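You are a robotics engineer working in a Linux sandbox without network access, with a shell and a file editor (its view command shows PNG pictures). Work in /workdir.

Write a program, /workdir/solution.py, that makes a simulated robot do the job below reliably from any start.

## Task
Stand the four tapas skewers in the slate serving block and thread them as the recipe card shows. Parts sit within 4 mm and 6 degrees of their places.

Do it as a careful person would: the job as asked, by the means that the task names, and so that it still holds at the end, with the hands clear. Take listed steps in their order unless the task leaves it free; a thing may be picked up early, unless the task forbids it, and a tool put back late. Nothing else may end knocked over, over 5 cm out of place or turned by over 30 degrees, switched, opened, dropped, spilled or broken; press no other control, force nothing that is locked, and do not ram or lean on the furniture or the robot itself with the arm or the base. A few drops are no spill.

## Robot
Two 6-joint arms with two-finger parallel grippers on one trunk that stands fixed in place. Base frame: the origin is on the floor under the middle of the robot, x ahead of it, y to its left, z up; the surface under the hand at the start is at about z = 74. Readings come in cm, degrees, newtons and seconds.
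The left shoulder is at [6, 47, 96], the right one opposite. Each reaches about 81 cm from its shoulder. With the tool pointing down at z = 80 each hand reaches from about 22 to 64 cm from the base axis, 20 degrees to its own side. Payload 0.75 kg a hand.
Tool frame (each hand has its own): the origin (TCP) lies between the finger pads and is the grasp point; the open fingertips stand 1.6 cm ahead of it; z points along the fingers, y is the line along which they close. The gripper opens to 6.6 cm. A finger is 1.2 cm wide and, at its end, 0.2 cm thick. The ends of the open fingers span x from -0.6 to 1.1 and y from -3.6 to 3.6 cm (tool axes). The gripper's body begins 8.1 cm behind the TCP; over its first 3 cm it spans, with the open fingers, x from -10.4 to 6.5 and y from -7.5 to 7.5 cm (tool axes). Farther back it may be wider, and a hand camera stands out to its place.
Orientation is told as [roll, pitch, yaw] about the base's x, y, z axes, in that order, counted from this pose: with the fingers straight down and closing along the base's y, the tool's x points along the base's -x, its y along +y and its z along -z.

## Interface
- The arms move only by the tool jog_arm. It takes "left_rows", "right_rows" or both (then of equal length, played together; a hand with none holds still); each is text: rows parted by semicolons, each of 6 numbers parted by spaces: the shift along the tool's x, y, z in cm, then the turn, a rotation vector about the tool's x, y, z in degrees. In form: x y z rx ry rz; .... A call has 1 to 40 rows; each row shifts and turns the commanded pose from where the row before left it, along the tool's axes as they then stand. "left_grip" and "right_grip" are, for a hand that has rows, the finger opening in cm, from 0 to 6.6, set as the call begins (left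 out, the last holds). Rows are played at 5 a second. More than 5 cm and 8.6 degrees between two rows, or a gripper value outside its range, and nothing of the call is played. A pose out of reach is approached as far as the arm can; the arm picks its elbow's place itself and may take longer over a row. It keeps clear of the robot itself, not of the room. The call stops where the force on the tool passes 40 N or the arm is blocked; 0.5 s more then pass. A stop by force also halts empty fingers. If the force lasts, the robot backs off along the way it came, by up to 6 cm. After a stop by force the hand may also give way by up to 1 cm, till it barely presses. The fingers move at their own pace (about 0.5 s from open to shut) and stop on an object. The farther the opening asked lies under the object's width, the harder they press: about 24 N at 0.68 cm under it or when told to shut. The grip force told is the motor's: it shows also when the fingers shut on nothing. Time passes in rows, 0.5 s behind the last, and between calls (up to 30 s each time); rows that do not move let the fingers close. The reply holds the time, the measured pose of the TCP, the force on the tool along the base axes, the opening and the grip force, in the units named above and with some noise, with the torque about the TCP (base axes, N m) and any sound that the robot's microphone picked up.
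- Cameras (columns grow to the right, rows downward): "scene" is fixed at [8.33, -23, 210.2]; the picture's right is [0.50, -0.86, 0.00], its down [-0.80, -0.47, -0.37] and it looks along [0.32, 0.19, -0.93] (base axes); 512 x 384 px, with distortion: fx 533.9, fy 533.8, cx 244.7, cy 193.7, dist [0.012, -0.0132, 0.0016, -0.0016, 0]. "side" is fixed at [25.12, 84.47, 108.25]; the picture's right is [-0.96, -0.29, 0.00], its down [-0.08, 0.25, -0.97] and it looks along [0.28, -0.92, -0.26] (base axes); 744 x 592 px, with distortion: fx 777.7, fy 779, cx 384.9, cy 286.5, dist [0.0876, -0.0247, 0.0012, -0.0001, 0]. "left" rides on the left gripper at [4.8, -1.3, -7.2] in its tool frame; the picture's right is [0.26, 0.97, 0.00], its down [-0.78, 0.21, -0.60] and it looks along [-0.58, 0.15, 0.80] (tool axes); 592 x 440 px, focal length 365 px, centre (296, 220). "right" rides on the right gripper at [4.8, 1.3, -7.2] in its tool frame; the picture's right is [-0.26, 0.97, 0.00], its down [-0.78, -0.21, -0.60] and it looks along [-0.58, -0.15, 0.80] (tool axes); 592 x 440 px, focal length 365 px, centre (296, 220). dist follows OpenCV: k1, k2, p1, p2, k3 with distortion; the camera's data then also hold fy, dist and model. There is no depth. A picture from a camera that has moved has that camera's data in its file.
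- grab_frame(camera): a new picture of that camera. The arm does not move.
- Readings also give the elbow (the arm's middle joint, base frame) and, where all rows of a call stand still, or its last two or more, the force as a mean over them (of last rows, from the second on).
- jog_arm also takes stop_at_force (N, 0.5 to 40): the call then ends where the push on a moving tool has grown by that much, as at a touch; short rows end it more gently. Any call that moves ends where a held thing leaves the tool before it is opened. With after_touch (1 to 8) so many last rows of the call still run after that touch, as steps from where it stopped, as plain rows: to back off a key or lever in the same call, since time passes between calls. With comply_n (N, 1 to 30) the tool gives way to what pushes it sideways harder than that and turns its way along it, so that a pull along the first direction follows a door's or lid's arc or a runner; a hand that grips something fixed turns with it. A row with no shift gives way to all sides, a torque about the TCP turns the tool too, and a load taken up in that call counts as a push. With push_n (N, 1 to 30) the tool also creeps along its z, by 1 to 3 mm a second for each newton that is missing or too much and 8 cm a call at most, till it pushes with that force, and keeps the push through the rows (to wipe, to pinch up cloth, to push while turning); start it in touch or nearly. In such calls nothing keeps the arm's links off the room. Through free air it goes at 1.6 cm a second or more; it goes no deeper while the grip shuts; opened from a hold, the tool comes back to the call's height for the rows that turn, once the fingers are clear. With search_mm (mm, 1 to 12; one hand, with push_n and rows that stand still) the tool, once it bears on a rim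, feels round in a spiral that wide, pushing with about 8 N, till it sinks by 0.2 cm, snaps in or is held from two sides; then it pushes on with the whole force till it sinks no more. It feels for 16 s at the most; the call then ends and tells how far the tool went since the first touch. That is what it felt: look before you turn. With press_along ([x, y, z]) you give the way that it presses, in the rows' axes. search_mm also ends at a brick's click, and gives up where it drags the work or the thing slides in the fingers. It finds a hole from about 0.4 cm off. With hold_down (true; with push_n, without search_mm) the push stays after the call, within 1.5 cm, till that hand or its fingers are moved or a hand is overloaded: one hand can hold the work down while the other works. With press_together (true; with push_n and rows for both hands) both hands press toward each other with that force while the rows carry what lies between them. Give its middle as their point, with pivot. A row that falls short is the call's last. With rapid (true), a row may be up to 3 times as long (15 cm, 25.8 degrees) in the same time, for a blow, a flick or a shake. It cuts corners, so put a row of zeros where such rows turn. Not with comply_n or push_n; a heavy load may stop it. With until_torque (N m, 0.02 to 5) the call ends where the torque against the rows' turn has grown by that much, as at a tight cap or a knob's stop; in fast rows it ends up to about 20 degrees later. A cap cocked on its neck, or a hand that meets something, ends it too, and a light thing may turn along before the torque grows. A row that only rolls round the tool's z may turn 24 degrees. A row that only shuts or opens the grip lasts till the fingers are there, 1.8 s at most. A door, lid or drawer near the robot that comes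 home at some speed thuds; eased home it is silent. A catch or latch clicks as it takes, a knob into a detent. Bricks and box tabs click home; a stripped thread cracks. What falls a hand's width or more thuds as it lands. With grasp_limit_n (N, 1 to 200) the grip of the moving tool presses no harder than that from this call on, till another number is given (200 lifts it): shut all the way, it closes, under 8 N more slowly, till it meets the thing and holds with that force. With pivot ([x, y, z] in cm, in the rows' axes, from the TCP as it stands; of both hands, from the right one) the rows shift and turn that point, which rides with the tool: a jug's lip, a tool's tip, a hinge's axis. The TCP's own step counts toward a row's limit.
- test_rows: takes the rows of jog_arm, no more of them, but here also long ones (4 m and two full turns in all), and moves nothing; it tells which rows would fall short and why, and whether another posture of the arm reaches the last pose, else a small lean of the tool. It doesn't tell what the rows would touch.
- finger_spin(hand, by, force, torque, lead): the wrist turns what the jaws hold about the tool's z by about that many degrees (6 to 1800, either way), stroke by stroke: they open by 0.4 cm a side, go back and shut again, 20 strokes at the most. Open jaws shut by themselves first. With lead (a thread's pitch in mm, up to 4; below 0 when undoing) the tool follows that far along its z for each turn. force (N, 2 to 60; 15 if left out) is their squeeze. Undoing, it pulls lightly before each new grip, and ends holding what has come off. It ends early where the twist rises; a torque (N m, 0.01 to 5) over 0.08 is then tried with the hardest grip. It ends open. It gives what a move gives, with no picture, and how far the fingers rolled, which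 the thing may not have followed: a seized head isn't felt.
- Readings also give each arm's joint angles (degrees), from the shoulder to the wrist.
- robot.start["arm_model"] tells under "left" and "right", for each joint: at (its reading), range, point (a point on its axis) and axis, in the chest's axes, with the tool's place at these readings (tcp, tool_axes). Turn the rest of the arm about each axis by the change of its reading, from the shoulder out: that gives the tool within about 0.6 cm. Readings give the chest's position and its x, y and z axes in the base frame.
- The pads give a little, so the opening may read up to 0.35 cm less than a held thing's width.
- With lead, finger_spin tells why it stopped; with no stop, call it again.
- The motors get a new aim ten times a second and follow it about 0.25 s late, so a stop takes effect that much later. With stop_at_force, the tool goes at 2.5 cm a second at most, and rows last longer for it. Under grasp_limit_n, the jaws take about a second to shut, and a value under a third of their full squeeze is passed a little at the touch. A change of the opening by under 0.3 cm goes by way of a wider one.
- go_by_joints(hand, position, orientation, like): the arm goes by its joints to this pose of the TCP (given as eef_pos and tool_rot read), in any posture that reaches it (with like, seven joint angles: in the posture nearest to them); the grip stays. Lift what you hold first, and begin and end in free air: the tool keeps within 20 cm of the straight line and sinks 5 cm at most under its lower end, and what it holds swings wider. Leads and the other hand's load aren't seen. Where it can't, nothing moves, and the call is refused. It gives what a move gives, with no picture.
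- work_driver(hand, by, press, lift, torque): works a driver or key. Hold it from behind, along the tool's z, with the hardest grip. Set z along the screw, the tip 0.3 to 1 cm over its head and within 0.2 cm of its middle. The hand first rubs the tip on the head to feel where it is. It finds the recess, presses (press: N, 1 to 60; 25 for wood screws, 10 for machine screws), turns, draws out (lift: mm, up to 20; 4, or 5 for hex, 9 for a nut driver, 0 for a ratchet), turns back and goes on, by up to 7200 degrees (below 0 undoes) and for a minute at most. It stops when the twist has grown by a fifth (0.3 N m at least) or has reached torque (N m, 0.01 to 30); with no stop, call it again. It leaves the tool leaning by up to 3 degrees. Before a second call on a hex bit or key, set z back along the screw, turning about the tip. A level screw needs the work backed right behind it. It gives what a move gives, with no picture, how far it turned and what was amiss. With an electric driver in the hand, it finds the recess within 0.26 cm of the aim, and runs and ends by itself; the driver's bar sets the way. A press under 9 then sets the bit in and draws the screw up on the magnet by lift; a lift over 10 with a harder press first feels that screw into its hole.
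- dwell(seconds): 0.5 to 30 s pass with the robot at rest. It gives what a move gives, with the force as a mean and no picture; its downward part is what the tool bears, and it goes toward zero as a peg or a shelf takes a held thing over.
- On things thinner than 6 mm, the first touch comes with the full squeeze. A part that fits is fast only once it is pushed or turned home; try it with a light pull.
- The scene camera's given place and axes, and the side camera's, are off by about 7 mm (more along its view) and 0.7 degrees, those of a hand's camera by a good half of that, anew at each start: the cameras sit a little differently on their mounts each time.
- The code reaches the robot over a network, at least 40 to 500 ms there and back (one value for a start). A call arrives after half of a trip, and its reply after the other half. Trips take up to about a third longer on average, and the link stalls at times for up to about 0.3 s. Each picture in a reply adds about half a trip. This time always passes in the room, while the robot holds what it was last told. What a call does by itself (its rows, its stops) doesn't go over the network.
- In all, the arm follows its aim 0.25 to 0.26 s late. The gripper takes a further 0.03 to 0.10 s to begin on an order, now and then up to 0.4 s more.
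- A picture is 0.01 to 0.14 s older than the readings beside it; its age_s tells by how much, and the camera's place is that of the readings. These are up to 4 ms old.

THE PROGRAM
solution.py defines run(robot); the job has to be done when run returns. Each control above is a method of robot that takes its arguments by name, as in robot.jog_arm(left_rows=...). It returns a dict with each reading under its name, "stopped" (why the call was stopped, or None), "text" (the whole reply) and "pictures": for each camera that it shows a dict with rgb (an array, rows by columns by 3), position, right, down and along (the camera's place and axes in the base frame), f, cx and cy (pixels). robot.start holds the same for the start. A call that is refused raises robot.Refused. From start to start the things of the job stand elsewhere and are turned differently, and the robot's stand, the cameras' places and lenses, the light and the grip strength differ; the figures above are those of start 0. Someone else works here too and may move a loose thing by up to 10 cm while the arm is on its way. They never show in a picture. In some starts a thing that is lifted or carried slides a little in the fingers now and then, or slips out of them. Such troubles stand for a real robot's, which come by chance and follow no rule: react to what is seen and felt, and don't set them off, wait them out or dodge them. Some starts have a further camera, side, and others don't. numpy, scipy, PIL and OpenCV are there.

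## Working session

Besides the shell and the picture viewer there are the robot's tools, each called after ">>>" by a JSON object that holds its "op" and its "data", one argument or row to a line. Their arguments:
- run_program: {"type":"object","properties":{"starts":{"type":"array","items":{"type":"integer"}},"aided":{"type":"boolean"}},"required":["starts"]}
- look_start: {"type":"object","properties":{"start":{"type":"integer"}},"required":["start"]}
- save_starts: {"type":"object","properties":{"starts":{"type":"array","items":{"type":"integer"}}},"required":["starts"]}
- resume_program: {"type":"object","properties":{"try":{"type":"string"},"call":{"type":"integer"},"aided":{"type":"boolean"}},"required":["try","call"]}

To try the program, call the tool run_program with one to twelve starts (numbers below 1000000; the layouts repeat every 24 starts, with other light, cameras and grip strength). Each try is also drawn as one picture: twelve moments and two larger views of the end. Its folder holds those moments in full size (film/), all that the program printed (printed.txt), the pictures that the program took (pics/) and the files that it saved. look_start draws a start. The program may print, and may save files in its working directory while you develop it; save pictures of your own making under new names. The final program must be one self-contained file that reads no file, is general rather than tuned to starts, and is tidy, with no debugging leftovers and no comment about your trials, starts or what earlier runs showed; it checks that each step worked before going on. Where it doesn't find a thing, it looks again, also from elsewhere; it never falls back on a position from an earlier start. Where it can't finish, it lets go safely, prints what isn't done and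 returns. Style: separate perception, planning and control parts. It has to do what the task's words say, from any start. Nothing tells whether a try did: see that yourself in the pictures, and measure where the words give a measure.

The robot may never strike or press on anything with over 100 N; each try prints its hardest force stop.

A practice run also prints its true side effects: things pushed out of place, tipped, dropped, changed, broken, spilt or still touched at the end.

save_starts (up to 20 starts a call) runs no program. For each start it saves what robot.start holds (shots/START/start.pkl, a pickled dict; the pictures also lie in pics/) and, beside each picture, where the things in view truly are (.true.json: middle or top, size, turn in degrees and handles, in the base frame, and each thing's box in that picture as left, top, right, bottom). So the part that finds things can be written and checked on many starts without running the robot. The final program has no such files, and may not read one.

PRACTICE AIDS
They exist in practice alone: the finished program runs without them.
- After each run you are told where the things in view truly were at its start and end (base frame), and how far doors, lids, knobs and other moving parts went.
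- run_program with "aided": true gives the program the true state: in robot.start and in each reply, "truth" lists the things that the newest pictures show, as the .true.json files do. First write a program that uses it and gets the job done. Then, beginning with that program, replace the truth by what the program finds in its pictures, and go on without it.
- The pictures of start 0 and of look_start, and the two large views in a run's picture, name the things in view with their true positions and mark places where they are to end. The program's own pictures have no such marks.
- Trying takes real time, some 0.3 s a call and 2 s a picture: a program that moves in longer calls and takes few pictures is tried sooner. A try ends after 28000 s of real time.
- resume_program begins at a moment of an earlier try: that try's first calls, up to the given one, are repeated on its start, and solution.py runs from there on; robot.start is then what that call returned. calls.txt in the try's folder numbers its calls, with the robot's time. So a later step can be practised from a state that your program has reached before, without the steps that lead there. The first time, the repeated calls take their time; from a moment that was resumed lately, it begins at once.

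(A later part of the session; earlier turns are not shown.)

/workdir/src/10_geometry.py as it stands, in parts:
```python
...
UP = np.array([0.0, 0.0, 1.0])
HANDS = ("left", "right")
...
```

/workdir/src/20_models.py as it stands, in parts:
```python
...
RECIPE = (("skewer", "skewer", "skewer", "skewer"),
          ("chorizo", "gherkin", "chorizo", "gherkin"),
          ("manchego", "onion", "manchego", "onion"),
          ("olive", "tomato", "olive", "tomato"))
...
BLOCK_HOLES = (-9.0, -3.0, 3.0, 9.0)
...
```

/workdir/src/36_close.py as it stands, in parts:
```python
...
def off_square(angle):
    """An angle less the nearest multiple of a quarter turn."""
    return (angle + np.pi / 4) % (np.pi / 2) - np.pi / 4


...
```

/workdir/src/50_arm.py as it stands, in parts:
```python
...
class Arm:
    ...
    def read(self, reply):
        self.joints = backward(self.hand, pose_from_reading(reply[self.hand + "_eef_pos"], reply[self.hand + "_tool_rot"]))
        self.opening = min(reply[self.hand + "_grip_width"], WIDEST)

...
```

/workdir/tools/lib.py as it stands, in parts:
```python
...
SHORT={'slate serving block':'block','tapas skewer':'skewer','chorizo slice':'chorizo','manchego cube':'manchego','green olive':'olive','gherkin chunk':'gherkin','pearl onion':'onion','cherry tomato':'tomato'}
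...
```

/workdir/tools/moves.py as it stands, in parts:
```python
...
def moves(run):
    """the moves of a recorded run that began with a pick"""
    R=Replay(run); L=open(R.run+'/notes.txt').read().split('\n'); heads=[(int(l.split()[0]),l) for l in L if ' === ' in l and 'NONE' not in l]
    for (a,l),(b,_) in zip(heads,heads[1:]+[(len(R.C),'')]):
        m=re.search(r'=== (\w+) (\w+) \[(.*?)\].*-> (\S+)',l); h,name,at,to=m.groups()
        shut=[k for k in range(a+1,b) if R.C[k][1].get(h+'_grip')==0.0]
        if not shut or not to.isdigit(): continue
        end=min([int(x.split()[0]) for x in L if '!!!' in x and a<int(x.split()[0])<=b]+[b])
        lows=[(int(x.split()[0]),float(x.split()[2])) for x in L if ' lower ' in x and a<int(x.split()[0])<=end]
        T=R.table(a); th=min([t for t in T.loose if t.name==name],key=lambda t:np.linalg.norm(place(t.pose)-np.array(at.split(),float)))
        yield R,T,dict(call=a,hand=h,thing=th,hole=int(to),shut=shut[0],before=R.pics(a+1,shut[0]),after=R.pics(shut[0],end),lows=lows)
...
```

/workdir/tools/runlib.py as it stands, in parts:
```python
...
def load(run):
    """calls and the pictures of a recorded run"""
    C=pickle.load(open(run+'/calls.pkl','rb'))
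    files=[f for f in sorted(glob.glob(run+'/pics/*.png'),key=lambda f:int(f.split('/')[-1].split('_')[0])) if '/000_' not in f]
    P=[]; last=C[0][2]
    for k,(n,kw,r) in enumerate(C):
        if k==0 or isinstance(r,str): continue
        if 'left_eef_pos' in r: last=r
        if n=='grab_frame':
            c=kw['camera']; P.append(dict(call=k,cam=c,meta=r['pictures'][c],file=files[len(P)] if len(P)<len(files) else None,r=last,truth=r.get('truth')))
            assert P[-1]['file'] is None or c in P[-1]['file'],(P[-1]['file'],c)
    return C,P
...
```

>>> {"op": "run_program", "data": {
  "starts": [24,25,26,29,30,31,32,35,36,37,38,39],
  "aided": true
}}

```text
start 24: the program ran to its end; ended at 1962 s after 1041 calls; force stops 0; side effects: none; picture: runs/017_start24/film.png
truly, at the start (base frame, cm): slate serving block middle [59.1, 4.5, 75.7], turned 114.0 degrees; tapas skewer middle [43.3, -17.0, 80.9], turned -94.0 degrees; chorizo slice middle [34.4, 7.6, 74.6], turned 29.0 degrees; manchego cube middle [61.0, 37.6, 75.0], turned -8.0 degrees; green olive middle [42.9, 35.8, 76.4], turned -137.0 degrees; tapas skewer middle [47.5, -17.3, 80.9], turned -94.0 degrees; gherkin chunk middle [63.8, -38.6, 74.9], turned -1.0 degrees; pearl onion middle [63.7, -16.0, 74.9], turned -155.0 degrees; cherry tomato middle [37.7, -28.6, 75.2], turned 135.0 degrees; tapas skewer middle [51.7, -17.6, 80.9], turned -94.0 degrees; chorizo slice middle [43.4, 13.9, 74.6], turned 120.0 degrees; manchego cube middle [66.3, 31.8, 75.0], turned 180.0 degrees; green olive middle [45.1, 1.2, 75.2], turned -32.0 degrees; tapas skewer middle [55.8, -17.9, 80.9], turned -94.0 degrees; gherkin chunk middle [52.7, -42.1, 74.9], turned 100.0 degrees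; pearl onion middle [42.2, -3.2, 74.9], turned -116.0 degrees
truly, at the end (base frame, cm): slate serving block middle [59.1, 4.5, 75.7], turned 114.0 degrees; tapas skewer middle [55.4, 12.7, 81.5], turned -145.0 degrees; chorizo slice middle [60.4, 1.9, 80.0], turned -57.0 degrees; manchego cube middle [60.3, 1.9, 81.7], turned 23.0 degrees; green olive middle [60.4, 1.9, 83.9], turned 49.0 degrees; tapas skewer middle [57.8, 7.2, 81.5], turned -148.0 degrees; gherkin chunk middle [62.9, -3.8, 80.3], turned -45.0 degrees; pearl onion middle [62.9, -3.7, 82.1], turned -120.0 degrees; cherry tomato middle [62.8, -3.7, 84.3], turned -20.0 degrees; tapas skewer middle [60.4, 1.8, 81.5], turned -171.0 degrees; chorizo slice middle [55.3, 12.7, 80.0], turned 114.0 degrees; manchego cube middle [55.3, 12.6, 81.7], turned 114.0 degrees; green olive middle [55.3, 12.6, 83.9], turned -24.0 degrees; tapas skewer middle [62.8, -3.7, 81.5], turned -153.0 degrees; gherkin chunk middle [57.9, 7.2, 80.3], turned -131.0 degrees; pearl onion middle [57.8, 7.0, 82.1], turned -143.0 degrees
The skewer did not go straight into place; trying again.
The skewer did not go straight into place; trying again.
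The skewer did not go straight into place; trying again.
The skewer did not go straight into place; trying again.
The skewer did not go straight into place; trying again.
The skewer did not go straight into place; trying again.
The skewer did not go straight into place; trying again.
The skewer did not go straight into place; trying again.
The skewer did not go straight into place; trying again.
Setback: the gherkin stuck on its way down.
The gherkin did not go straight into place; trying again.
Setback: the gherkin stuck on its way down.
The gherkin did not go straight into place; trying again.
The gherkin did not go straight into place; trying again.
The onion did not go straight into place; trying again.
The tomato did not go straight into place; trying again.
The tomato did not go straight into place; trying again.
Setback: the right arm was stopped: stopped in row 13 (right hand): the held thing left the tool; the commanded pose is now the measured one.
Hole 1: done.
Hole 2: done.
Hole 3: done.
Hole 4: done.

start 25: the program ran to its end; ended at 1757 s after 737 calls; force stops 0; side effects: none; picture: runs/017_start25/film.png
truly, at the start (base frame, cm): slate serving block middle [58.9, -8.7, 75.7], turned 24.0 degrees; tapas skewer middle [45.7, -21.5, 80.9], turned -90.0 degrees; chorizo slice middle [62.1, 19.5, 75.5], turned 135.0 degrees; manchego cube middle [55.8, 18.8, 76.2], turned 154.0 degrees; green olive middle [63.7, 29.8, 75.2], turned -58.0 degrees; tapas skewer middle [49.9, -21.5, 80.9], turned -90.0 degrees; gherkin chunk middle [39.7, -44.3, 74.9], turned -160.0 degrees; pearl onion middle [37.5, -4.7, 74.9], turned -141.0 degrees; cherry tomato middle [37.8, -22.3, 75.2], turned 21.0 degrees; tapas skewer middle [54.1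, -21.5, 80.9], turned -90.0 degrees; chorizo slice middle [41.2, 6.2, 74.6], turned 148.0 degrees; manchego cube middle [59.2, 13.1, 75.0], turned -157.0 degrees; green olive middle [43.9, 33.4, 75.2], turned 149.0 degrees; tapas skewer middle [58.3, -21.5, 80.9], turned -90.0 degrees; gherkin chunk middle [64.8, -41.8, 74.9], turned -18.0 degrees; pearl onion middle [50.7, -28.8, 76.1], turned -149.0 degrees
truly, at the end (base frame, cm): slate serving block middle [58.9, -8.7, 75.7], turned 24.0 degrees; tapas skewer middle [56.1, -10.0, 81.5], turned -18.0 degrees; chorizo slice middle [56.1, -10.0, 80.0], turned 90.0 degrees; manchego cube middle [56.1, -10.0, 81.7], turned 114.0 degrees; green olive middle [67.2, -5.1, 83.9], turned 19.0 degrees; tapas skewer middle [50.6, -12.4, 81.5], turned -49.0 degrees; gherkin chunk middle [61.5, -7.5, 80.3], turned 99.0 degrees; pearl onion middle [61.5, -7.5, 82.1], turned -65.0 degrees; cherry tomato middle [50.5, -12.4, 84.3], turned 24.0 degrees; tapas skewer middle [67.1, -5.0, 81.5], turned -169.0 degrees; chorizo slice middle [67.1, -4.9, 80.0], turned 153.0 degrees; manchego cube middle [67.2, -5.0, 81.7], turned 23.0 degrees; green olive middle [56.1, -10.1, 83.9], turned -140.0 degrees; tapas skewer middle [61.6, -7.4, 81.5], turned -143.0 degrees; gherkin chunk middle [50.6, -12.4, 80.3], turned 26.0 degrees; pearl onion middle [50.6, -12.4, 82.1], turned -167.0 degrees
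Setback: the chorizo is not where it was.
The manchego did not go straight into place; trying again.
Hole 1: done.
Hole 2: done.
Hole 3: done.
Hole 4: done.

start 26: the program ran to its end; ended at 1441 s after 798 calls; force stops 0; side effects: none; picture: runs/017_start26/film.png
truly, at the start (base frame, cm): slate serving block middle [58.5, 9.9, 75.7], turned 172.0 degrees; tapas skewer middle [38.8, -3.8, 80.9], turned -111.0 degrees; chorizo slice middle [66.2, 34.6, 75.8], turned 119.0 degrees; manchego cube middle [73.5, 38.5, 75.0], turned -153.0 degrees; green olive middle [40.8, 26.8, 75.2], turned -42.0 degrees; tapas skewer middle [42.7, -5.2, 80.9], turned -111.0 degrees; gherkin chunk middle [40.4, -28.4, 74.9], turned 163.0 degrees; pearl onion middle [62.8, -29.5, 74.9], turned -80.0 degrees; cherry tomato middle [50.7, -27.9, 75.2], turned 107.0 degrees; tapas skewer middle [46.6, -6.7, 80.9], turned -111.0 degrees; chorizo slice middle [55.6, 18.9, 74.6], turned 90.0 degrees; manchego cube middle [50.5, 38.3, 75.0], turned 118.0 degrees; green olive middle [46.0, 48.2, 75.2], turned -162.0 degrees; tapas skewer middle [50.6, -8.2, 80.9], turned -111.0 degrees; gherkin chunk middle [64.3, -10.6, 74.9], turned -107.0 degrees; pearl onion middle [51.0, -18.4, 76.1], turned -33.0 degrees
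truly, at the end (base frame, cm): slate serving block middle [58.5, 9.9, 75.7], turned 172.0 degrees; tapas skewer middle [55.5, 10.4, 81.5], turned -149.0 degrees; chorizo slice middle [61.4, 9.6, 80.0], turned 30.0 degrees; manchego cube middle [61.4, 9.6, 81.7], turned 172.0 degrees; green olive middle [61.5, 9.6, 83.9], turned 149.0 degrees; tapas skewer middle [61.4, 9.5, 81.5], turned -52.0 degrees; gherkin chunk middle [67.4, 8.5, 80.3], turned -84.0 degrees; pearl onion middle [67.5, 8.5, 82.1], turned 125.0 degrees; cherry tomato middle [67.4, 8.5, 84.3], turned -152.0 degrees; tapas skewer middle [67.4, 8.5, 81.5], turned -43.0 degrees; chorizo slice middle [49.6, 11.3, 80.0], turned 94.0 degrees; manchego cube middle [49.7, 11.2, 81.7], turned 172.0 degrees; green olive middle [49.7, 11.2, 83.9], turned 118.0 degrees; tapas skewer middle [49.6, 11.2, 81.5], turned -167.0 degrees; gherkin chunk middle [55.4, 10.4, 80.3], turned 51.0 degrees; pearl onion middle [55.6, 10.3, 82.1], turned 60.0 degrees
The skewer did not go straight into place; trying again.
The skewer did not go straight into place; trying again.
The skewer did not go straight into place; trying again.
The skewer did not go straight into place; trying again.
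The skewer did not go straight into place; trying again.
Hole 1: done.
Hole 2: done.
Hole 3: done.
Hole 4: done.

start 29: the program ran to its end; ended at 1540 s after 748 calls; force stops 0; side effects: none; picture: runs/017_start29/film.png
truly, at the start (base frame, cm): slate serving block middle [52.3, 2.8, 75.7], turned 93.0 degrees; tapas skewer middle [45.8, -16.2, 80.9], turned -81.0 degrees; chorizo slice middle [36.1, 34.9, 74.6], turned 45.0 degrees; manchego cube middle [38.6, 9.4, 75.0], turned -92.0 degrees; green olive middle [53.1, 42.0, 75.2], turned -74.0 degrees; tapas skewer middle [49.9, -15.6, 80.9], turned -81.0 degrees; gherkin chunk middle [46.2, -40.2, 74.9], turned 100.0 degrees; pearl onion middle [40.4, -12.2, 74.9], turned 177.0 degrees; cherry tomato middle [36.5, -22.2, 75.2], turned 37.0 degrees; tapas skewer middle [54.1, -14.9, 80.9], turned -81.0 degrees; chorizo slice middle [43.0, 0.2, 74.6], turned 145.0 degrees; manchego cube middle [61.9, -2.5, 75.0], turned 4.0 degrees; green olive middle [36.9, 21.2, 75.2], turned 51.0 degrees; tapas skewer middle [58.2, -14.3, 80.9], turned -81.0 degrees; gherkin chunk middle [62.2, -40.8, 74.9], turned 136.0 degrees; pearl onion middle [59.2, -25.5, 76.1], turned 126.0 degrees
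truly, at the end (base frame, cm): slate serving block middle [52.3, 2.9, 75.7], turned 93.0 degrees; tapas skewer middle [52.5, -0.2, 81.5], turned -83.0 degrees; chorizo slice middle [51.8, 11.7, 80.0], turned 97.0 degrees; manchego cube middle [51.7, 11.8, 81.7], turned 4.0 degrees; green olive middle [51.8, 11.8, 83.9], turned -140.0 degrees; tapas skewer middle [52.2, 5.9, 81.5], turned -136.0 degrees; gherkin chunk middle [52.3, 5.8, 80.3], turned -38.0 degrees; pearl onion middle [52.1, 5.8, 82.1], turned -130.0 degrees; cherry tomato middle [52.8, -6.3, 84.3], turned 102.0 degrees; tapas skewer middle [52.8, -6.2, 81.5], turned -87.0 degrees; chorizo slice middle [52.5, -0.2, 80.0], turned 81.0 degrees; manchego cube middle [52.5, -0.3, 81.7], turned 3.0 degrees; green olive middle [52.6, -0.3, 83.9], turned -75.0 degrees; tapas skewer middle [51.8, 11.8, 81.5], turned -123.0 degrees; gherkin chunk middle [52.8, -6.1, 80.3], turned 166.0 degrees; pearl onion middle [52.7, -6.2, 82.1], turned 92.0 degrees
The skewer did not go straight into place; trying again.
The skewer did not go straight into place; trying again.
The skewer did not go straight into place; trying again.
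The skewer did not go straight into place; trying again.
The skewer did not go straight into place; trying again.
The skewer did not go straight into place; trying again.
The skewer did not go straight into place; trying again.
The olive did not go straight into place; trying again.
Hole 1: done.
Hole 2: done.
Hole 3: done.
Hole 4: done.

start 30: the program ran to its end; ended at 1157 s after 616 calls; force stops 0; side effects: none; picture: runs/017_start30/film.png
truly, at the start (base frame, cm): slate serving block middle [39.6, -2.1, 75.7], turned -3.0 degrees; tapas skewer middle [47.7, -14.2, 80.9], turned -100.0 degrees; chorizo slice middle [64.3, 8.0, 74.6], turned 11.0 degrees; manchego cube middle [65.4, 43.8, 75.0], turned -173.0 degrees; green olive middle [49.5, 6.0, 75.2], turned 141.0 degrees; tapas skewer middle [51.9, -14.9, 80.9], turned -100.0 degrees; gherkin chunk middle [69.6, -17.4, 74.9], turned 71.0 degrees; pearl onion middle [68.8, -25.1, 74.9], turned 170.0 degrees; cherry tomato middle [58.2, 0.5, 75.2], turned 49.0 degrees; tapas skewer middle [56.0, -15.7, 80.9], turned -100.0 degrees; chorizo slice middle [38.5, 20.2, 74.6], turned -127.0 degrees; manchego cube middle [63.2, 19.3, 75.0], turned -2.0 degrees; green olive middle [44.4, 38.5, 75.2], turned -146.0 degrees; tapas skewer middle [60.1, -16.4, 80.9], turned -100.0 degrees; gherkin chunk middle [69.6, -35.9, 74.9], turned 138.0 degrees; pearl onion middle [51.1, -27.9, 76.1], turned 178.0 degrees
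truly, at the end (base frame, cm): slate serving block middle [39.6, -2.1, 75.7], turned -3.0 degrees; tapas skewer middle [30.5, -1.7, 81.5], turned -113.0 degrees; chorizo slice middle [42.5, -2.3, 80.0], turned -40.0 degrees; manchego cube middle [42.5, -2.4, 81.7], turned -3.0 degrees; green olive middle [42.5, -2.3, 83.9], turned 116.0 degrees; tapas skewer middle [36.6, -2.0, 81.5], turned -141.0 degrees; gherkin chunk middle [48.6, -2.5, 80.3], turned 147.0 degrees; pearl onion middle [48.7, -2.7, 82.1], turned -133.0 degrees; cherry tomato middle [48.6, -2.7, 84.3], turned 25.0 degrees; tapas skewer middle [42.6, -2.3, 81.5], turned -123.0 degrees; chorizo slice middle [30.5, -1.7, 80.0], turned -121.0 degrees; manchego cube middle [30.5, -1.6, 81.7], turned -94.0 degrees; green olive middle [30.4, -1.6, 83.9], turned -170.0 degrees; tapas skewer middle [48.6, -2.6, 81.5], turned -153.0 degrees; gherkin chunk middle [36.6, -2.0, 80.3], turned -164.0 degrees; pearl onion middle [36.7, -2.0, 82.1], turned 176.0 degrees
Hole 1: done.
Hole 2: done.
Hole 3: done.
Hole 4: done.

start 31: the program ran to its end; ended at 1221 s after 661 calls; force stops 0; side effects: none; picture: runs/017_start31/film.png
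truly, at the start (base frame, cm): slate serving block middle [44.1, -3.3, 75.7], turned -106.0 degrees; tapas skewer middle [47.3, -26.8, 80.9], turned -69.0 degrees; chorizo slice middle [60.4, 28.2, 74.6], turned 44.0 degrees; manchego cube middle [38.2, 15.3, 75.0], turned 14.0 degrees; green olive middle [43.7, 28.6, 75.2], turned -130.0 degrees; tapas skewer middle [51.3, -25.3, 80.9], turned -69.0 degrees; gherkin chunk middle [61.4, -9.7, 74.9], turned -33.0 degrees; pearl onion middle [67.7, -24.6, 74.9], turned -114.0 degrees; cherry tomato middle [55.6, -13.2, 75.2], turned 135.0 degrees; tapas skewer middle [55.2, -23.8, 80.9], turned -69.0 degrees; chorizo slice middle [60.5, -0.8, 74.6], turned -61.0 degrees; manchego cube middle [55.3, 9.1, 75.0], turned 158.0 degrees; green olive middle [65.5, 13.7, 75.2], turned 26.0 degrees; tapas skewer middle [59.1, -22.4, 80.9], turned -69.0 degrees; gherkin chunk middle [52.0, -50.1, 74.9], turned 117.0 degrees; pearl onion middle [63.2, -35.8, 74.9], turned 6.0 degrees
truly, at the end (base frame, cm): slate serving block middle [44.1, -3.3, 75.7], turned -106.0 degrees; tapas skewer middle [44.9, -0.4, 81.5], turned -87.0 degrees; chorizo slice middle [46.6, 5.5, 80.0], turned 69.0 degrees; manchego cube middle [43.2, -6.2, 81.7], turned 164.0 degrees; green olive middle [46.6, 5.3, 83.9], turned -123.0 degrees; tapas skewer middle [43.3, -6.2, 81.5], turned -73.0 degrees; gherkin chunk middle [45.0, -0.5, 80.3], turned -69.0 degrees; pearl onion middle [44.9, -0.5, 82.1], turned -122.0 degrees; cherry tomato middle [41.8, -11.9, 84.3], turned 139.0 degrees; tapas skewer middle [46.6, 5.4, 81.5], turned -117.0 degrees; chorizo slice middle [43.3, -6.1, 80.0], turned -121.0 degrees; manchego cube middle [46.5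, 5.5, 81.7], turned -105.0 degrees; green olive middle [43.3, -6.2, 83.9], turned 22.0 degrees; tapas skewer middle [41.7, -11.9, 81.5], turned -4.0 degrees; gherkin chunk middle [41.8, -11.9, 80.3], turned 176.0 degrees; pearl onion middle [41.7, -12.0, 82.1], turned 60.0 degrees
The skewer did not go straight into place; trying again.
Setback: the onion has moved.
The olive did not go straight into place; trying again.
Hole 1: done.
Hole 2: done.
Hole 3: done.
Hole 4: done.

start 32: the program ran to its end; ended at 1486 s after 713 calls; force stops 0; side effects: none; picture: runs/017_start32/film.png
truly, at the start (base frame, cm): slate serving block middle [36.3, -16.3, 75.7], turned -90.0 degrees; tapas skewer middle [47.4, -27.8, 80.9], turned -87.0 degrees; chorizo slice middle [32.3, 21.6, 74.6], turned 110.0 degrees; manchego cube middle [68.0, 14.7, 75.0], turned -54.0 degrees; green olive middle [62.9, 15.2, 75.2], turned -140.0 degrees; tapas skewer middle [51.6, -27.6, 80.9], turned -87.0 degrees; gherkin chunk middle [62.2, -8.1, 74.9], turned -35.0 degrees; pearl onion middle [36.2, -34.6, 74.9], turned -134.0 degrees; cherry tomato middle [47.1, -50.9, 75.2], turned -12.0 degrees; tapas skewer middle [55.8, -27.3, 80.9], turned -87.0 degrees; chorizo slice middle [44.1, 2.6, 74.6], turned -159.0 degrees; manchego cube middle [39.0, 27.0, 75.0], turned -40.0 degrees; green olive middle [52.2, 28.5, 75.2], turned 177.0 degrees; tapas skewer middle [60.0, -27.1, 80.9], turned -87.0 degrees; gherkin chunk middle [67.2, -18.8, 74.9], turned -17.0 degrees; pearl onion middle [43.5, -21.6, 74.9], turned 79.0 degrees
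truly, at the end (base frame, cm): slate serving block middle [36.3, -16.3, 75.7], turned -90.0 degrees; tapas skewer middle [36.4, -7.2, 81.5], turned -170.0 degrees; chorizo slice middle [36.5, -7.2, 80.0], turned -102.0 degrees; manchego cube middle [36.3, -19.2, 81.7], turned 89.0 degrees; green olive middle [36.4, -7.2, 83.9], turned 159.0 degrees; tapas skewer middle [36.3, -13.2, 81.5], turned 45.0 degrees; gherkin chunk middle [36.2, -25.3, 80.3], turned 82.0 degrees; pearl onion middle [36.3, -13.2, 82.1], turned -128.0 degrees; cherry tomato middle [36.2, -13.3, 84.3], turned 39.0 degrees; tapas skewer middle [36.3, -25.2, 81.5], turned -42.0 degrees; chorizo slice middle [36.3, -19.2, 80.0], turned 150.0 degrees; manchego cube middle [36.4, -7.3, 81.7], turned 90.0 degrees; green olive middle [36.3, -19.2, 83.9], turned -142.0 degrees; tapas skewer middle [36.3, -19.2, 81.5], turned -49.0 degrees; gherkin chunk middle [36.3, -13.2, 80.3], turned -53.0 degrees; pearl onion middle [36.4, -25.2, 82.1], turned 98.0 degrees
The skewer did not go straight into place; trying again.
The skewer did not go straight into place; trying again.
Hole 1: done.
Hole 2: done.
Hole 3: done.
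Hole 4: done.

start 35: the program ran to its end; ended at 1293 s after 688 calls; force stops 0; side effects: none; picture: runs/017_start35/film.png
truly, at the start (base frame, cm): slate serving block middle [49.3, -9.6, 75.7], turned -87.0 degrees; tapas skewer middle [45.7, -26.5, 80.9], turned -90.0 degrees; chorizo slice middle [63.2, 7.7, 74.6], turned 117.0 degrees; manchego cube middle [38.9, 6.9, 75.0], turned -18.0 degrees; green olive middle [61.5, -4.8, 75.2], turned -61.0 degrees; tapas skewer middle [49.9, -26.5, 80.9], turned -90.0 degrees; gherkin chunk middle [65.0, -12.8, 74.9], turned 131.0 degrees; pearl onion middle [41.1, -26.7, 74.9], turned -177.0 degrees; cherry tomato middle [38.1, -19.2, 75.2], turned -39.0 degrees; tapas skewer middle [54.1, -26.5, 80.9], turned -90.0 degrees; chorizo slice middle [47.6, 7.3, 74.6], turned -6.0 degrees; manchego cube middle [36.9, 19.3, 75.0], turned 162.0 degrees; green olive middle [50.0, 25.2, 76.4], turned -137.0 degrees; tapas skewer middle [58.3, -26.5, 80.9], turned -90.0 degrees; gherkin chunk middle [49.2, -50.3, 74.9], turned 162.0 degrees; pearl onion middle [46.0, -37.6, 75.1], turned -126.0 degrees
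truly, at the end (base frame, cm): slate serving block middle [49.3, -9.6, 75.7], turned -87.0 degrees; tapas skewer middle [48.7, -0.6, 81.5], turned -87.0 degrees; chorizo slice middle [48.8, -0.5, 80.0], turned 119.0 degrees; manchego cube middle [49.5, -12.6, 81.7], turned -87.0 degrees; green olive middle [49.5, -12.6, 83.9], turned -38.0 degrees; tapas skewer middle [49.8, -18.6, 81.5], turned -155.0 degrees; gherkin chunk middle [49.2, -6.6, 80.3], turned 120.0 degrees; pearl onion middle [49.8, -18.7, 82.1], turned -143.0 degrees; cherry tomato middle [49.1, -6.5, 84.3], turned -66.0 degrees; tapas skewer middle [49.4, -12.6, 81.5], turned -128.0 degrees; chorizo slice middle [49.5, -12.7, 80.0], turned -35.0 degrees; manchego cube middle [48.9, -0.6, 81.7], turned -87.0 degrees; green olive middle [48.7, -0.5, 83.9], turned 153.0 degrees; tapas skewer middle [49.1, -6.6, 81.5], turned -176.0 degrees; gherkin chunk middle [49.8, -18.6, 80.3], turned -122.0 degrees; pearl onion middle [49.2, -6.5, 82.1], turned -35.0 degrees
The skewer did not go straight into place; trying again.
The skewer did not go straight into place; trying again.
The skewer did not go straight into place; trying again.
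Setback: the gherkin has moved.
Hole 1: done.
Hole 2: done.
Hole 3: done.
Hole 4: done.

start 36: the program ran to its end; ended at 1969 s after 943 calls; force stops 0; side effects: none; picture: runs/017_start36/film.png
truly, at the start (base frame, cm): slate serving block middle [55.3, 0.2, 75.7], turned -133.0 degrees; tapas skewer middle [46.2, -17.1, 80.9], turned -91.0 degrees; chorizo slice middle [24.1, 23.4, 74.6], turned 49.0 degrees; manchego cube middle [38.1, 12.7, 75.0], turned 111.0 degrees; green olive middle [65.8, 33.9, 75.2], turned 89.0 degrees; tapas skewer middle [50.4, -17.2, 80.9], turned -91.0 degrees; gherkin chunk middle [39.9, -37.0, 74.9], turned -67.0 degrees; pearl onion middle [64.2, -21.6, 74.9], turned -19.0 degrees; cherry tomato middle [36.2, -9.8, 75.2], turned 137.0 degrees; tapas skewer middle [54.6, -17.2, 80.9], turned -91.0 degrees; chorizo slice middle [59.6, 17.0, 74.6], turned 27.0 degrees; manchego cube middle [59.4, 35.3, 76.2], turned 21.0 degrees; green olive middle [64.5, 39.8, 75.2], turned -172.0 degrees; tapas skewer middle [58.8, -17.3, 80.9], turned -91.0 degrees; gherkin chunk middle [46.0, -28.2, 76.1], turned -90.0 degrees; pearl onion middle [67.5, -32.8, 74.9], turned 67.0 degrees
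truly, at the end (base frame, cm): slate serving block middle [55.3, 0.2, 75.7], turned -133.0 degrees; tapas skewer middle [49.1, -6.3, 81.5], turned -118.0 degrees; chorizo slice middle [61.3, 6.9, 80.0], turned -132.0 degrees; manchego cube middle [61.3, 6.8, 81.7], turned -131.0 degrees; green olive middle [53.2, -1.9, 83.9], turned 16.0 degrees; tapas skewer middle [53.3, -2.0, 81.5], turned -175.0 degrees; gherkin chunk middle [49.1, -6.3, 80.3], turned -86.0 degrees; pearl onion middle [57.3, 2.5, 82.1], turned -25.0 degrees; cherry tomato middle [57.2, 2.4, 84.3], turned 172.0 degrees; tapas skewer middle [61.4, 6.8, 81.5], turned 5.0 degrees; chorizo slice middle [53.4, -2.0, 80.0], turned -14.0 degrees; manchego cube middle [53.3, -1.9, 81.7], turned 47.0 degrees; green olive middle [61.4, 6.7, 83.9], turned 98.0 degrees; tapas skewer middle [57.3, 2.4, 81.5], turned 162.0 degrees; gherkin chunk middle [57.3, 2.5, 80.3], turned 168.0 degrees; pearl onion middle [49.1, -6.4, 82.1], turned 79.0 degrees
The skewer did not go straight into place; trying again.
The skewer did not go straight into place; trying again.
The skewer did not go straight into place; trying again.
The skewer did not go straight into place; trying again.
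The skewer did not go straight into place; trying again.
The skewer did not go straight into place; trying again.
The skewer did not go straight into place; trying again.
The skewer did not go straight into place; trying again.
The skewer did not go straight into place; trying again.
The skewer did not go straight into place; trying again.
The skewer did not go straight into place; trying again.
The skewer did not go straight into place; trying again.
The skewer did not go straight into place; trying again.
The skewer did not go straight into place; trying again.
The skewer did not go straight into place; trying again.
Hole 1: done.
Hole 2: done.
Hole 3: done.
Hole 4: done.

start 37: the program ran to its end; ended at 1389 s after 687 calls; force stops 0; side effects: none; picture: runs/017_start37/film.png
truly, at the start (base frame, cm): slate serving block middle [50.1, 0.8, 75.7], turned -101.0 degrees; tapas skewer middle [40.0, -16.9, 80.9], turned -96.0 degrees; chorizo slice middle [50.3, 28.7, 75.4], turned -62.0 degrees; manchego cube middle [40.3, 12.0, 75.0], turned 123.0 degrees; green olive middle [65.7, 25.5, 75.2], turned -119.0 degrees; tapas skewer middle [44.2, -17.3, 80.9], turned -96.0 degrees; gherkin chunk middle [65.8, -13.4, 74.9], turned 77.0 degrees; pearl onion middle [59.6, 2.6, 74.9], turned -111.0 degrees; cherry tomato middle [40.4, -25.1, 75.2], turned -178.0 degrees; tapas skewer middle [48.4, -17.7, 80.9], turned -96.0 degrees; chorizo slice middle [42.3, 27.6, 75.8], turned -122.0 degrees; manchego cube middle [45.1, 34.7, 75.0], turned -38.0 degrees; green olive middle [65.7, 17.9, 75.2], turned -150.0 degrees; tapas skewer middle [52.6, -18.1, 80.9], turned -96.0 degrees; gherkin chunk middle [40.0, -0.6, 74.9], turned -32.0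 degrees; pearl onion middle [57.0, -43.6, 75.1], turned 34.0 degrees
truly, at the end (base frame, cm): slate serving block middle [50.1, 0.8, 75.7], turned -101.0 degrees; tapas skewer middle [51.9, 9.6, 81.5], turned -130.0 degrees; chorizo slice middle [49.6, -2.2, 80.0], turned -55.0 degrees; manchego cube middle [51.8, 9.5, 81.7], turned 169.0 degrees; green olive middle [51.8, 9.6, 83.9], turned -130.0 degrees; tapas skewer middle [48.4, -8.0, 81.5], turned -53.0 degrees; gherkin chunk middle [48.4, -8.1, 80.3], turned 168.0 degrees; pearl onion middle [50.8, 3.7, 82.1], turned 167.0 degrees; cherry tomato middle [48.4, -8.0, 84.3], turned 173.0 degrees; tapas skewer middle [50.7, 3.7, 81.5], turned -120.0 degrees; chorizo slice middle [51.8, 9.6, 80.0], turned -114.0 degrees; manchego cube middle [49.5, -2.3, 81.7], turned 78.0 degrees; green olive middle [49.6, -2.3, 83.9], turned -152.0 degrees; tapas skewer middle [49.5, -2.2, 81.5], turned -117.0 degrees; gherkin chunk middle [50.6, 3.8, 80.3], turned -8.0 degrees; pearl onion middle [48.3, -8.0, 82.1], turned 56.0 degrees
The skewer did not go straight into place; trying again.
The skewer did not go straight into place; trying again.
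The tomato did not go straight into place; trying again.
Hole 1: done.
Hole 2: done.
Hole 3: done.
Hole 4: done.

start 38: the program ran to its end; ended at 1353 s after 721 calls; force stops 0; side effects: none; picture: runs/017_start38/film.png
truly, at the start (base frame, cm): slate serving block middle [36.3, -18.2, 75.7], turned 90.0 degrees; tapas skewer middle [46.8, -32.5, 80.9], turned -68.0 degrees; chorizo slice middle [49.4, 8.3, 75.4], turned -177.0 degrees; manchego cube middle [67.1, -13.3, 75.0], turned 82.0 degrees; green olive middle [64.1, 16.7, 75.2], turned 126.0 degrees; tapas skewer middle [50.7, -30.9, 80.9], turned -68.0 degrees; gherkin chunk middle [61.9, -21.5, 74.9], turned -22.0 degrees; pearl onion middle [40.9, -55.7, 74.9], turned -8.0 degrees; cherry tomato middle [66.5, -27.9, 75.2], turned -54.0 degrees; tapas skewer middle [54.6, -29.4, 80.9], turned -68.0 degrees; chorizo slice middle [42.0, 4.8, 74.6], turned 68.0 degrees; manchego cube middle [58.9, 2.9, 76.2], turned -84.0 degrees; green olive middle [47.4, 20.6, 75.2], turned -65.0 degrees; tapas skewer middle [58.5, -27.8, 80.9], turned -68.0 degrees; gherkin chunk middle [54.3, -52.8, 76.1], turned -111.0 degrees; pearl onion middle [67.7, -32.9, 74.9], turned 123.0 degrees
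truly, at the end (base frame, cm): slate serving block middle [36.3, -18.2, 75.7], turned 90.0 degrees; tapas skewer middle [36.2, -9.2, 81.5], turned -160.0 degrees; chorizo slice middle [36.3, -9.3, 80.0], turned -25.0 degrees; manchego cube middle [36.3, -21.2, 81.7], turned -91.0 degrees; green olive middle [36.2, -9.2, 83.9], turned 97.0 degrees; tapas skewer middle [36.3, -15.3, 81.5], turned -49.0 degrees; gherkin chunk middle [36.4, -15.3, 80.3], turned -36.0 degrees; pearl onion middle [36.3, -27.3, 82.1], turned 73.0 degrees; cherry tomato middle [36.4, -15.2, 84.3], turned -3.0 degrees; tapas skewer middle [36.3, -27.3, 81.5], turned -166.0 degrees; chorizo slice middle [36.4, -21.2, 80.0], turned 15.0 degrees; manchego cube middle [36.2, -9.1, 81.7], turned -88.0 degrees; green olive middle [36.3, -21.1, 83.9], turned -17.0 degrees; tapas skewer middle [36.3, -21.2, 81.5], turned -174.0 degrees; gherkin chunk middle [36.4, -27.3, 80.3], turned 10.0 degrees; pearl onion middle [36.4, -15.3, 82.1], turned 125.0 degrees
The skewer did not go straight into place; trying again.
The skewer did not go straight into place; trying again.
The skewer did not go straight into place; trying again.
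The skewer did not go straight into place; trying again.
The skewer did not go straight into place; trying again.
The skewer did not go straight into place; trying again.
Setback: the skewer does not go into its place.
The skewer did not go straight into place; trying again.
Hole 1: done.
Hole 2: done.
Hole 3: done.
Hole 4: done.

start 39: the program ran to its end; ended at 2352 s after 1197 calls; force stops 0; side effects: none; picture: runs/017_start39/film.png
truly, at the start (base frame, cm): slate serving block middle [59.1, 7.8, 75.7], turned -44.0 degrees; tapas skewer middle [53.7, -11.3, 80.9], turned -84.0 degrees; chorizo slice middle [38.7, 11.7, 74.6], turned -142.0 degrees; manchego cube middle [48.9, 46.9, 75.0], turned -5.0 degrees; green olive middle [62.7, 23.6, 75.2], turned 116.0 degrees; tapas skewer middle [57.8, -10.8, 80.9], turned -84.0 degrees; gherkin chunk middle [62.0, -36.9, 74.9], turned -58.0 degrees; pearl onion middle [64.2, -30.1, 74.9], turned 36.0 degrees; cherry tomato middle [36.6, -10.0, 75.2], turned -44.0 degrees; tapas skewer middle [62.0, -10.4, 80.9], turned -84.0 degrees; chorizo slice middle [35.0, 25.0, 74.6], turned 3.0 degrees; manchego cube middle [56.7, 45.5, 75.0], turned -30.0 degrees; green olive middle [36.4, 33.0, 75.2], turned 82.0 degrees; tapas skewer middle [66.2, -9.9, 80.9], turned -84.0 degrees; gherkin chunk middle [37.7, -33.4, 74.9], turned -46.0 degrees; pearl onion middle [43.3, -24.9, 76.1], turned 48.0 degrees
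truly, at the end (base frame, cm): slate serving block middle [59.1, 7.8, 75.7], turned -44.0 degrees; tapas skewer middle [65.5, 1.5, 81.5], turned -96.0 degrees; chorizo slice middle [52.7, 14.1, 80.0], turned -86.0 degrees; manchego cube middle [52.7, 14.1, 81.7], turned -41.0 degrees; green olive middle [61.2, 5.7, 83.9], turned 79.0 degrees; tapas skewer middle [56.9, 9.9, 81.5], turned -152.0 degrees; gherkin chunk middle [56.8, 9.9, 80.3], turned -174.0 degrees; pearl onion middle [56.9, 9.9, 82.1], turned -179.0 degrees; cherry tomato middle [65.5, 1.6, 84.3], turned 24.0 degrees; tapas skewer middle [61.2, 5.7, 81.5], turned -58.0 degrees; chorizo slice middle [61.2, 5.7, 80.0], turned -143.0 degrees; manchego cube middle [61.2, 5.8, 81.7], turned -134.0 degrees; green olive middle [52.6, 14.2, 83.9], turned 31.0 degrees; tapas skewer middle [52.7, 14.1, 81.5], turned -134.0 degrees; gherkin chunk middle [65.4, 1.5, 80.3], turned 129.0 degrees; pearl onion middle [65.6, 1.5, 82.1], turned 124.0 degrees
The skewer did not go straight into place; trying again.
The skewer did not go straight into place; trying again.
Setback: the left arm fell short of its way.
The skewer did not go straight into place; trying again.
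The skewer did not go straight into place; trying again.
The skewer did not go straight into place; trying again.
The skewer did not go straight into place; trying again.
The skewer did not go straight into place; trying again.
The skewer did not go straight into place; trying again.
The skewer did not go straight into place; trying again.
The skewer did not go straight into place; trying again.
The skewer did not go straight into place; trying again.
The skewer did not go straight into place; trying again.
The skewer did not go straight into place; trying again.
Setback: the skewer is not where it was.
The skewer did not go straight into place; trying again.
Setback: the gherkin stuck on its way down.
The gherkin did not go straight into place; trying again.
Hole 1: done.
Hole 2: done.
Hole 3: done.
Hole 4: done.
```

```bash
cd /workdir; mkdir -p keep; cp -r src keep/src_017; cat > tools/check.py <<'EOF'
from runlib import *
H={'skewer':7.5,'chorizo':6.05,'manchego':7.7,'olive':9.9,'gherkin':6.3,'onion':8.15,'tomato':10.3}
for run in sorted(glob.glob('/workdir/runs/%s_*'%sys.argv[1])):
    C=pickle.load(open(run+'/calls.pkl','rb')); T=[c[2]['truth'] for c in C if not isinstance(c[2],str) and c[2].get('truth')]
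    last={}
    for tr in T[::-1][:60]:
        for x in tr:
            if not any(k[0]==x['name'] and np.linalg.norm(np.subtract(k[1],x['centre']))<1.5 for k in last) and sum(k[0]==x['name'] for k in last)<(4 if 'skewer' in x['name'] else 1 if 'block' in x['name'] or 'tomato' in x['name'] else 2): last[(x['name'],tuple(x['centre']))]=x
    L=list(last.values()); b=[x for x in L if 'block' in x['name']][0]; d=np.array([np.cos(np.radians(b['yaw'])),np.sin(np.radians(b['yaw'])),0]); d=-d if d[1]>0 else d
    worst=(0,''); wt=(0,''); wy=0
    for x in L:
        n=SHORT[x['name']]
        if n=='block': continue
        hs=[h for h in range(4) if n in [l[h] for l in RECIPE]]
        e=min(np.linalg.norm(np.array(b['centre'])+d*BLOCK_HOLES[h]+(H[n]-1.7)*UP-x['centre']) for h in hs)
        worst=max(worst,(e,n)); wt=max(wt,(min(x['tilt'],180-x['tilt']),n))
        if n=='manchego': wy=max(wy,abs(np.degrees(off_square(np.radians(x['yaw']-b['yaw'])))))
    F=[np.linalg.norm(c[2][h+'_force']) for c in C if not isinstance(c[2],str) and 'left_force' in c[2] for h in HANDS]
    N=open(run+'/notes.txt').read()
    print(run[14:],len(L),'off %.2f %s'%worst,'tilt %d %s'%wt,'yaw %.0f'%wy,'maxF %.0f'%max(F),'enterF',N.count('enter False'),'setb',N.count('Setback'),'reth',N.count('Rethink'),'righted',N.count('righted True'),N.split('END')[-1].strip())
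EOF
./py tools/check.py 017; grep -E '===|enter|hole|held' runs/017_start36/notes.txt | awk '$1<400' | cut -c1-140 | head -70
```

```text
017_start24 16 off 0.26 onion tilt 0 tomato yaw 1 maxF 12 enterF 15 setb 3 reth 1 righted 1 cpu 104 clock 1962
017_start25 16 off 0.19 olive tilt 0 tomato yaw 1 maxF 12 enterF 1 setb 1 reth 1 righted 0 cpu 113 clock 1757
017_start26 16 off 0.18 onion tilt 0 tomato yaw 0 maxF 11 enterF 5 setb 0 reth 0 righted 0 cpu 95 clock 1441
017_start29 16 off 0.25 olive tilt 0 tomato yaw 1 maxF 11 enterF 8 setb 0 reth 0 righted 0 cpu 101 clock 1540
017_start30 16 off 0.21 olive tilt 0 tomato yaw 1 maxF 9 enterF 0 setb 0 reth 0 righted 0 cpu 120 clock 1157
017_start31 16 off 0.19 tomato tilt 0 tomato yaw 1 maxF 10 enterF 2 setb 1 reth 0 righted 0 cpu 94 clock 1221
017_start32 16 off 0.23 chorizo tilt 0 tomato yaw 1 maxF 11 enterF 2 setb 0 reth 1 righted 0 cpu 125 clock 1486
017_start35 16 off 0.17 olive tilt 0 tomato yaw 0 maxF 11 enterF 2 setb 1 reth 1 righted 0 cpu 112 clock 1293
017_start36 16 off 0.19 chorizo tilt 0 tomato yaw 2 maxF 12 enterF 14 setb 0 reth 4 righted 0 cpu 123 clock 1969
017_start37 16 off 0.17 olive tilt 0 tomato yaw 1 maxF 12 enterF 3 setb 0 reth 0 righted 0 cpu 102 clock 1389
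017_start38 16 off 0.15 onion tilt 0 tomato yaw 2 maxF 15 enterF 6 setb 1 reth 0 righted 0 cpu 99 clock 1353
017_start39 16 off 0.18 gherkin tilt 0 tomato yaw 3 maxF 16 enterF 15 setb 3 reth 6 righted 0 cpu 248 clock 2352
73 === right skewer [ 58.98 -17.26  77.85] t0 h0 -> 1 cost 5.0 lean 40 drop 0.0 open 3.0
86  held 0.94 [ 0.4  -0.02  1.46] moved 0.12 1.7 axis [-0.66 -0.01 -0.75] w 1.27
92  held 0.95 [ 0.41 -0.02  1.48] moved 0.03 0.4 axis [-0.67 -0.01 -0.74] w 1.27
92  hole [0.08 0.01 0.07] 3
99  enter False 0.22/-0.37 0.15/0.12 0.17/0.14 0.09/-0.08 0.12/0.07 0.52/0.78 [3.6, 3.3, 6.1]
106  held 0.96 [ 0.4  -0.03  1.46] moved 0.03 6.1 axis [-0.74 -0.   -0.67] w 1.28
112  held 0.95 [ 0.39 -0.03  1.44] moved 0.02 1.5 axis [-0.76 -0.01 -0.65] w 1.28
112  hole [0.08 0.03 0.08] 3
119  enter False 0.10/0.03 0.16/0.06 0.34/-0.07 0.31/-0.31 0.26/0.33 0.41/0.79 [1.3, 2.9, 5.6]
126  held 0.93 [ 0.39 -0.03  1.43] moved 0.01 6.2 axis [-0.83 -0.   -0.56] w 1.28
132  held 0.92 [ 0.39 -0.04  1.47] moved 0.04 1.6 axis [-0.84 -0.01 -0.54] w 1.28
132  hole [0.07 0.04 0.1 ] 3
136  enter False 0.25/0.45 0.05/-0.22 0.30/0.73 [0.8, 1.5, 4.3]
143  held 0.93 [ 0.36 -0.04  1.39] moved 0.09 3.7 axis [-0.87  0.   -0.48] w 1.27
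143  hole [ 0.09 -0.    0.06] 3
150  enter False 0.12/-0.09 0.10/0.11 0.13/-0.12 0.19/-0.09 0.08/0.07 0.38/0.89 [1.4, 2.8, 4.1]
157  held 0.91 [ 0.59 -0.03  1.39] moved 0.24 6.6 axis [-0.92 -0.01 -0.38] w 1.28
157 === right skewer [ 58.93 -17.16  77.92] t0 h0 -> [26.    0.   74.69] cost 14.3 lean 61 drop 0.0 open 1.3
159  held 0.91 [ 0.59 -0.04  1.4 ] moved 0.02 1.8 axis [-0.93 -0.02 -0.36] w 1.27
167 === left skewer [25.99  0.08 74.7 ] t89 h0 -> 1 cost 6.5 lean 40 drop 0.0 open 3.8
180  held 0.85 [0.11 0.04 1.5 ] moved 0.09 9.4 axis [-0.81  0.02 -0.59] w 1.29
186  held 0.95 [0.09 0.04 1.39] moved 0.10 1.8 axis [-0.79  0.02 -0.61] w 1.29
186  hole [ 0.   -0.02  0.09] 3
191  enter False 0.31/-0.58 0.24/0.29 0.06/0.18 0.22/0.85 [3.1, -1.4, 6.7]
198  held 0.96 [0.12 0.04 1.37] moved 0.04 3.9 axis [-0.83  0.01 -0.56] w 1.29
198  hole [0.05 0.05 0.08] 3
205  enter True 0.14/0.00 0.11/0.05 0.10/-0.04 0.19/0.17 0.16/-0.02 0.13/0.27 [0.7, -1.5, -0.4]
206  held 0.90 [0.11 0.03 1.36] moved 0.01 0.4 axis [-0.83  0.01 -0.55] w 1.29
211 === right skewer [ 54.77 -17.19  77.83] t0 h0 -> [ 26.   -14.    74.69] cost 18.8 lean 45 drop 0.0 open 3.0
224  held 0.94 [ 0.21 -0.01  1.22] moved 0.10 0.5 axis [-0.72  0.   -0.69] w 1.28
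226  held 0.94 [ 0.2  -0.02  1.25] moved 0.03 1.6 axis [-0.74 -0.   -0.67] w 1.27
234 === left skewer [ 26.14 -14.01  74.71] t89 h90 -> 0 cost 6.7 lean 35 drop 0.0 open 3.8
247  held 0.93 [0.27 0.   1.27] moved 0.13 7.1 axis [ 0.83 -0.01 -0.56] w 1.29
253  held 0.94 [0.27 0.01 1.28] moved 0.02 0.3 axis [ 0.83 -0.01 -0.56] w 1.29
253  hole [-0.    0.02  0.06] 3
257  enter False 0.13/-0.13 0.01/0.11 0.40/0.71 [-0.2, -1.7, 4.6]
264  held 0.94 [0.27 0.01 1.28] moved 0.01 1.1 axis [ 0.84 -0.01 -0.54] w 1.30
264  hole [0.01 0.01 0.06] 3
269  enter False 0.16/0.00 0.15/0.30 0.08/-0.09 0.40/0.76 [2.1, -2.3, 5.1]
276  held 0.94 [0.3  0.02 1.26] moved 0.03 5.7 axis [ 0.89 -0.   -0.46] w 1.30
276  hole [0.02 0.01 0.05] 3
280  enter False 0.23/-0.23 0.04/-0.01 0.38/0.86 [-0.5, -0.4, 4.9]
281 === left skewer [ 26.25 -14.1   74.71] t90 h91 -> [26.    0.   74.69] cost 16.7 lean 63 drop 0.0 open 1.3
283  held 0.91 [0.3  0.01 1.25] moved 0.01 2.2 axis [ 0.91  0.   -0.42] w 1.30
289 === left skewer [25.95  0.18 74.7 ] t90 h0 -> 0 cost 6.4 lean 40 drop 0.0 open 3.8
301  held 0.90 [0.2  0.02 1.57] moved 0.31 8.0 axis [-0.79 -0.   -0.61] w 1.27
307  held 0.95 [0.21 0.03 1.53] moved 0.03 1.2 axis [-0.78 -0.   -0.63] w 1.27
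307  hole [ 0.   -0.02  0.12] 3
312  enter False 0.06/0.11 0.20/0.24 0.05/-0.08 0.46/0.82 [1.9, -1.0, 5.6]
319  held 0.87 [0.18 0.03 1.53] moved 0.03 8.6 axis [-0.86  0.   -0.5 ] w 1.26
325  held 0.93 [0.3  0.02 1.6 ] moved 0.13 1.8 axis [-0.85 -0.   -0.53] w 1.27
325  hole [0.11 0.01 0.07] 3
330  enter False 0.25/0.14 0.10/0.17 0.06/-0.11 0.32/0.79 [-1.3, 0.7, 5.6]
337  held 0.92 [0.28 0.02 1.56] moved 0.04 5.7 axis [-0.9  -0.   -0.44] w 1.26
337  hole [-0.01 -0.    0.13] 3
341  enter False 0.29/0.34 0.03/0.05 0.38/0.83 [1.8, 0.0, 4.5]
348  held 0.93 [0.25 0.03 1.57] moved 0.03 9.2 axis [-0.95  0.02 -0.3 ] w 1.26
348 === left skewer [26.03  0.23 74.64] t90 h0 -> [26.    0.   74.69] cost 12.9 lean 63 drop 0.0 open 1.3
351  held 0.90 [0.27 0.02 1.62] moved 0.06 2.4 axis [-0.94  0.01 -0.33] w 1.26
357 === left skewer [26.35 -0.04 74.69] t90 h-1 -> 0 cost 6.7 lean 35 drop 0.0 open 3.8
369  held 0.87 [0.36 0.03 1.9 ] moved 0.28 6.6 axis [-0.85 -0.03 -0.53] w 1.31
375  held 0.93 [0.34 0.04 1.92] moved 0.03 1.3 axis [-0.86 -0.02 -0.51] w 1.31
375  hole [-0.   -0.02  0.09] 3
382  enter False 0.08/0.04 0.15/0.29 0.08/0.08 0.26/-0.44 0.13/0.10 0.53/0.88 [3.1, -1.1, 4.2]
389  held 0.91 [0.32 0.02 1.91] moved 0.03 1.8 axis [-0.87  0.01 -0.49] w 1.31
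389  hole [ 0.   -0.04  0.13] 3
394  enter True 0.12/-0.09 0.11/-0.14 0.05/0.04 0.08/0.20 [3.0, -1.8, -1.1]
395  held 0.84 [0.32 0.04 1.97] moved 0.06 9.4 axis [-0.94  0.03 -0.35] w 1.31
396 === left skewer [26.43 -0.04 74.72] t89 h-1 -> [26.    0.   74.69] cost 13.0 lean 60 drop 0.0 open 1.3
398  held 0.90 [0.41 0.03 2.04] moved 0.12 2.9 axis [-0.92  0.01 -0.39] w 1.31
```

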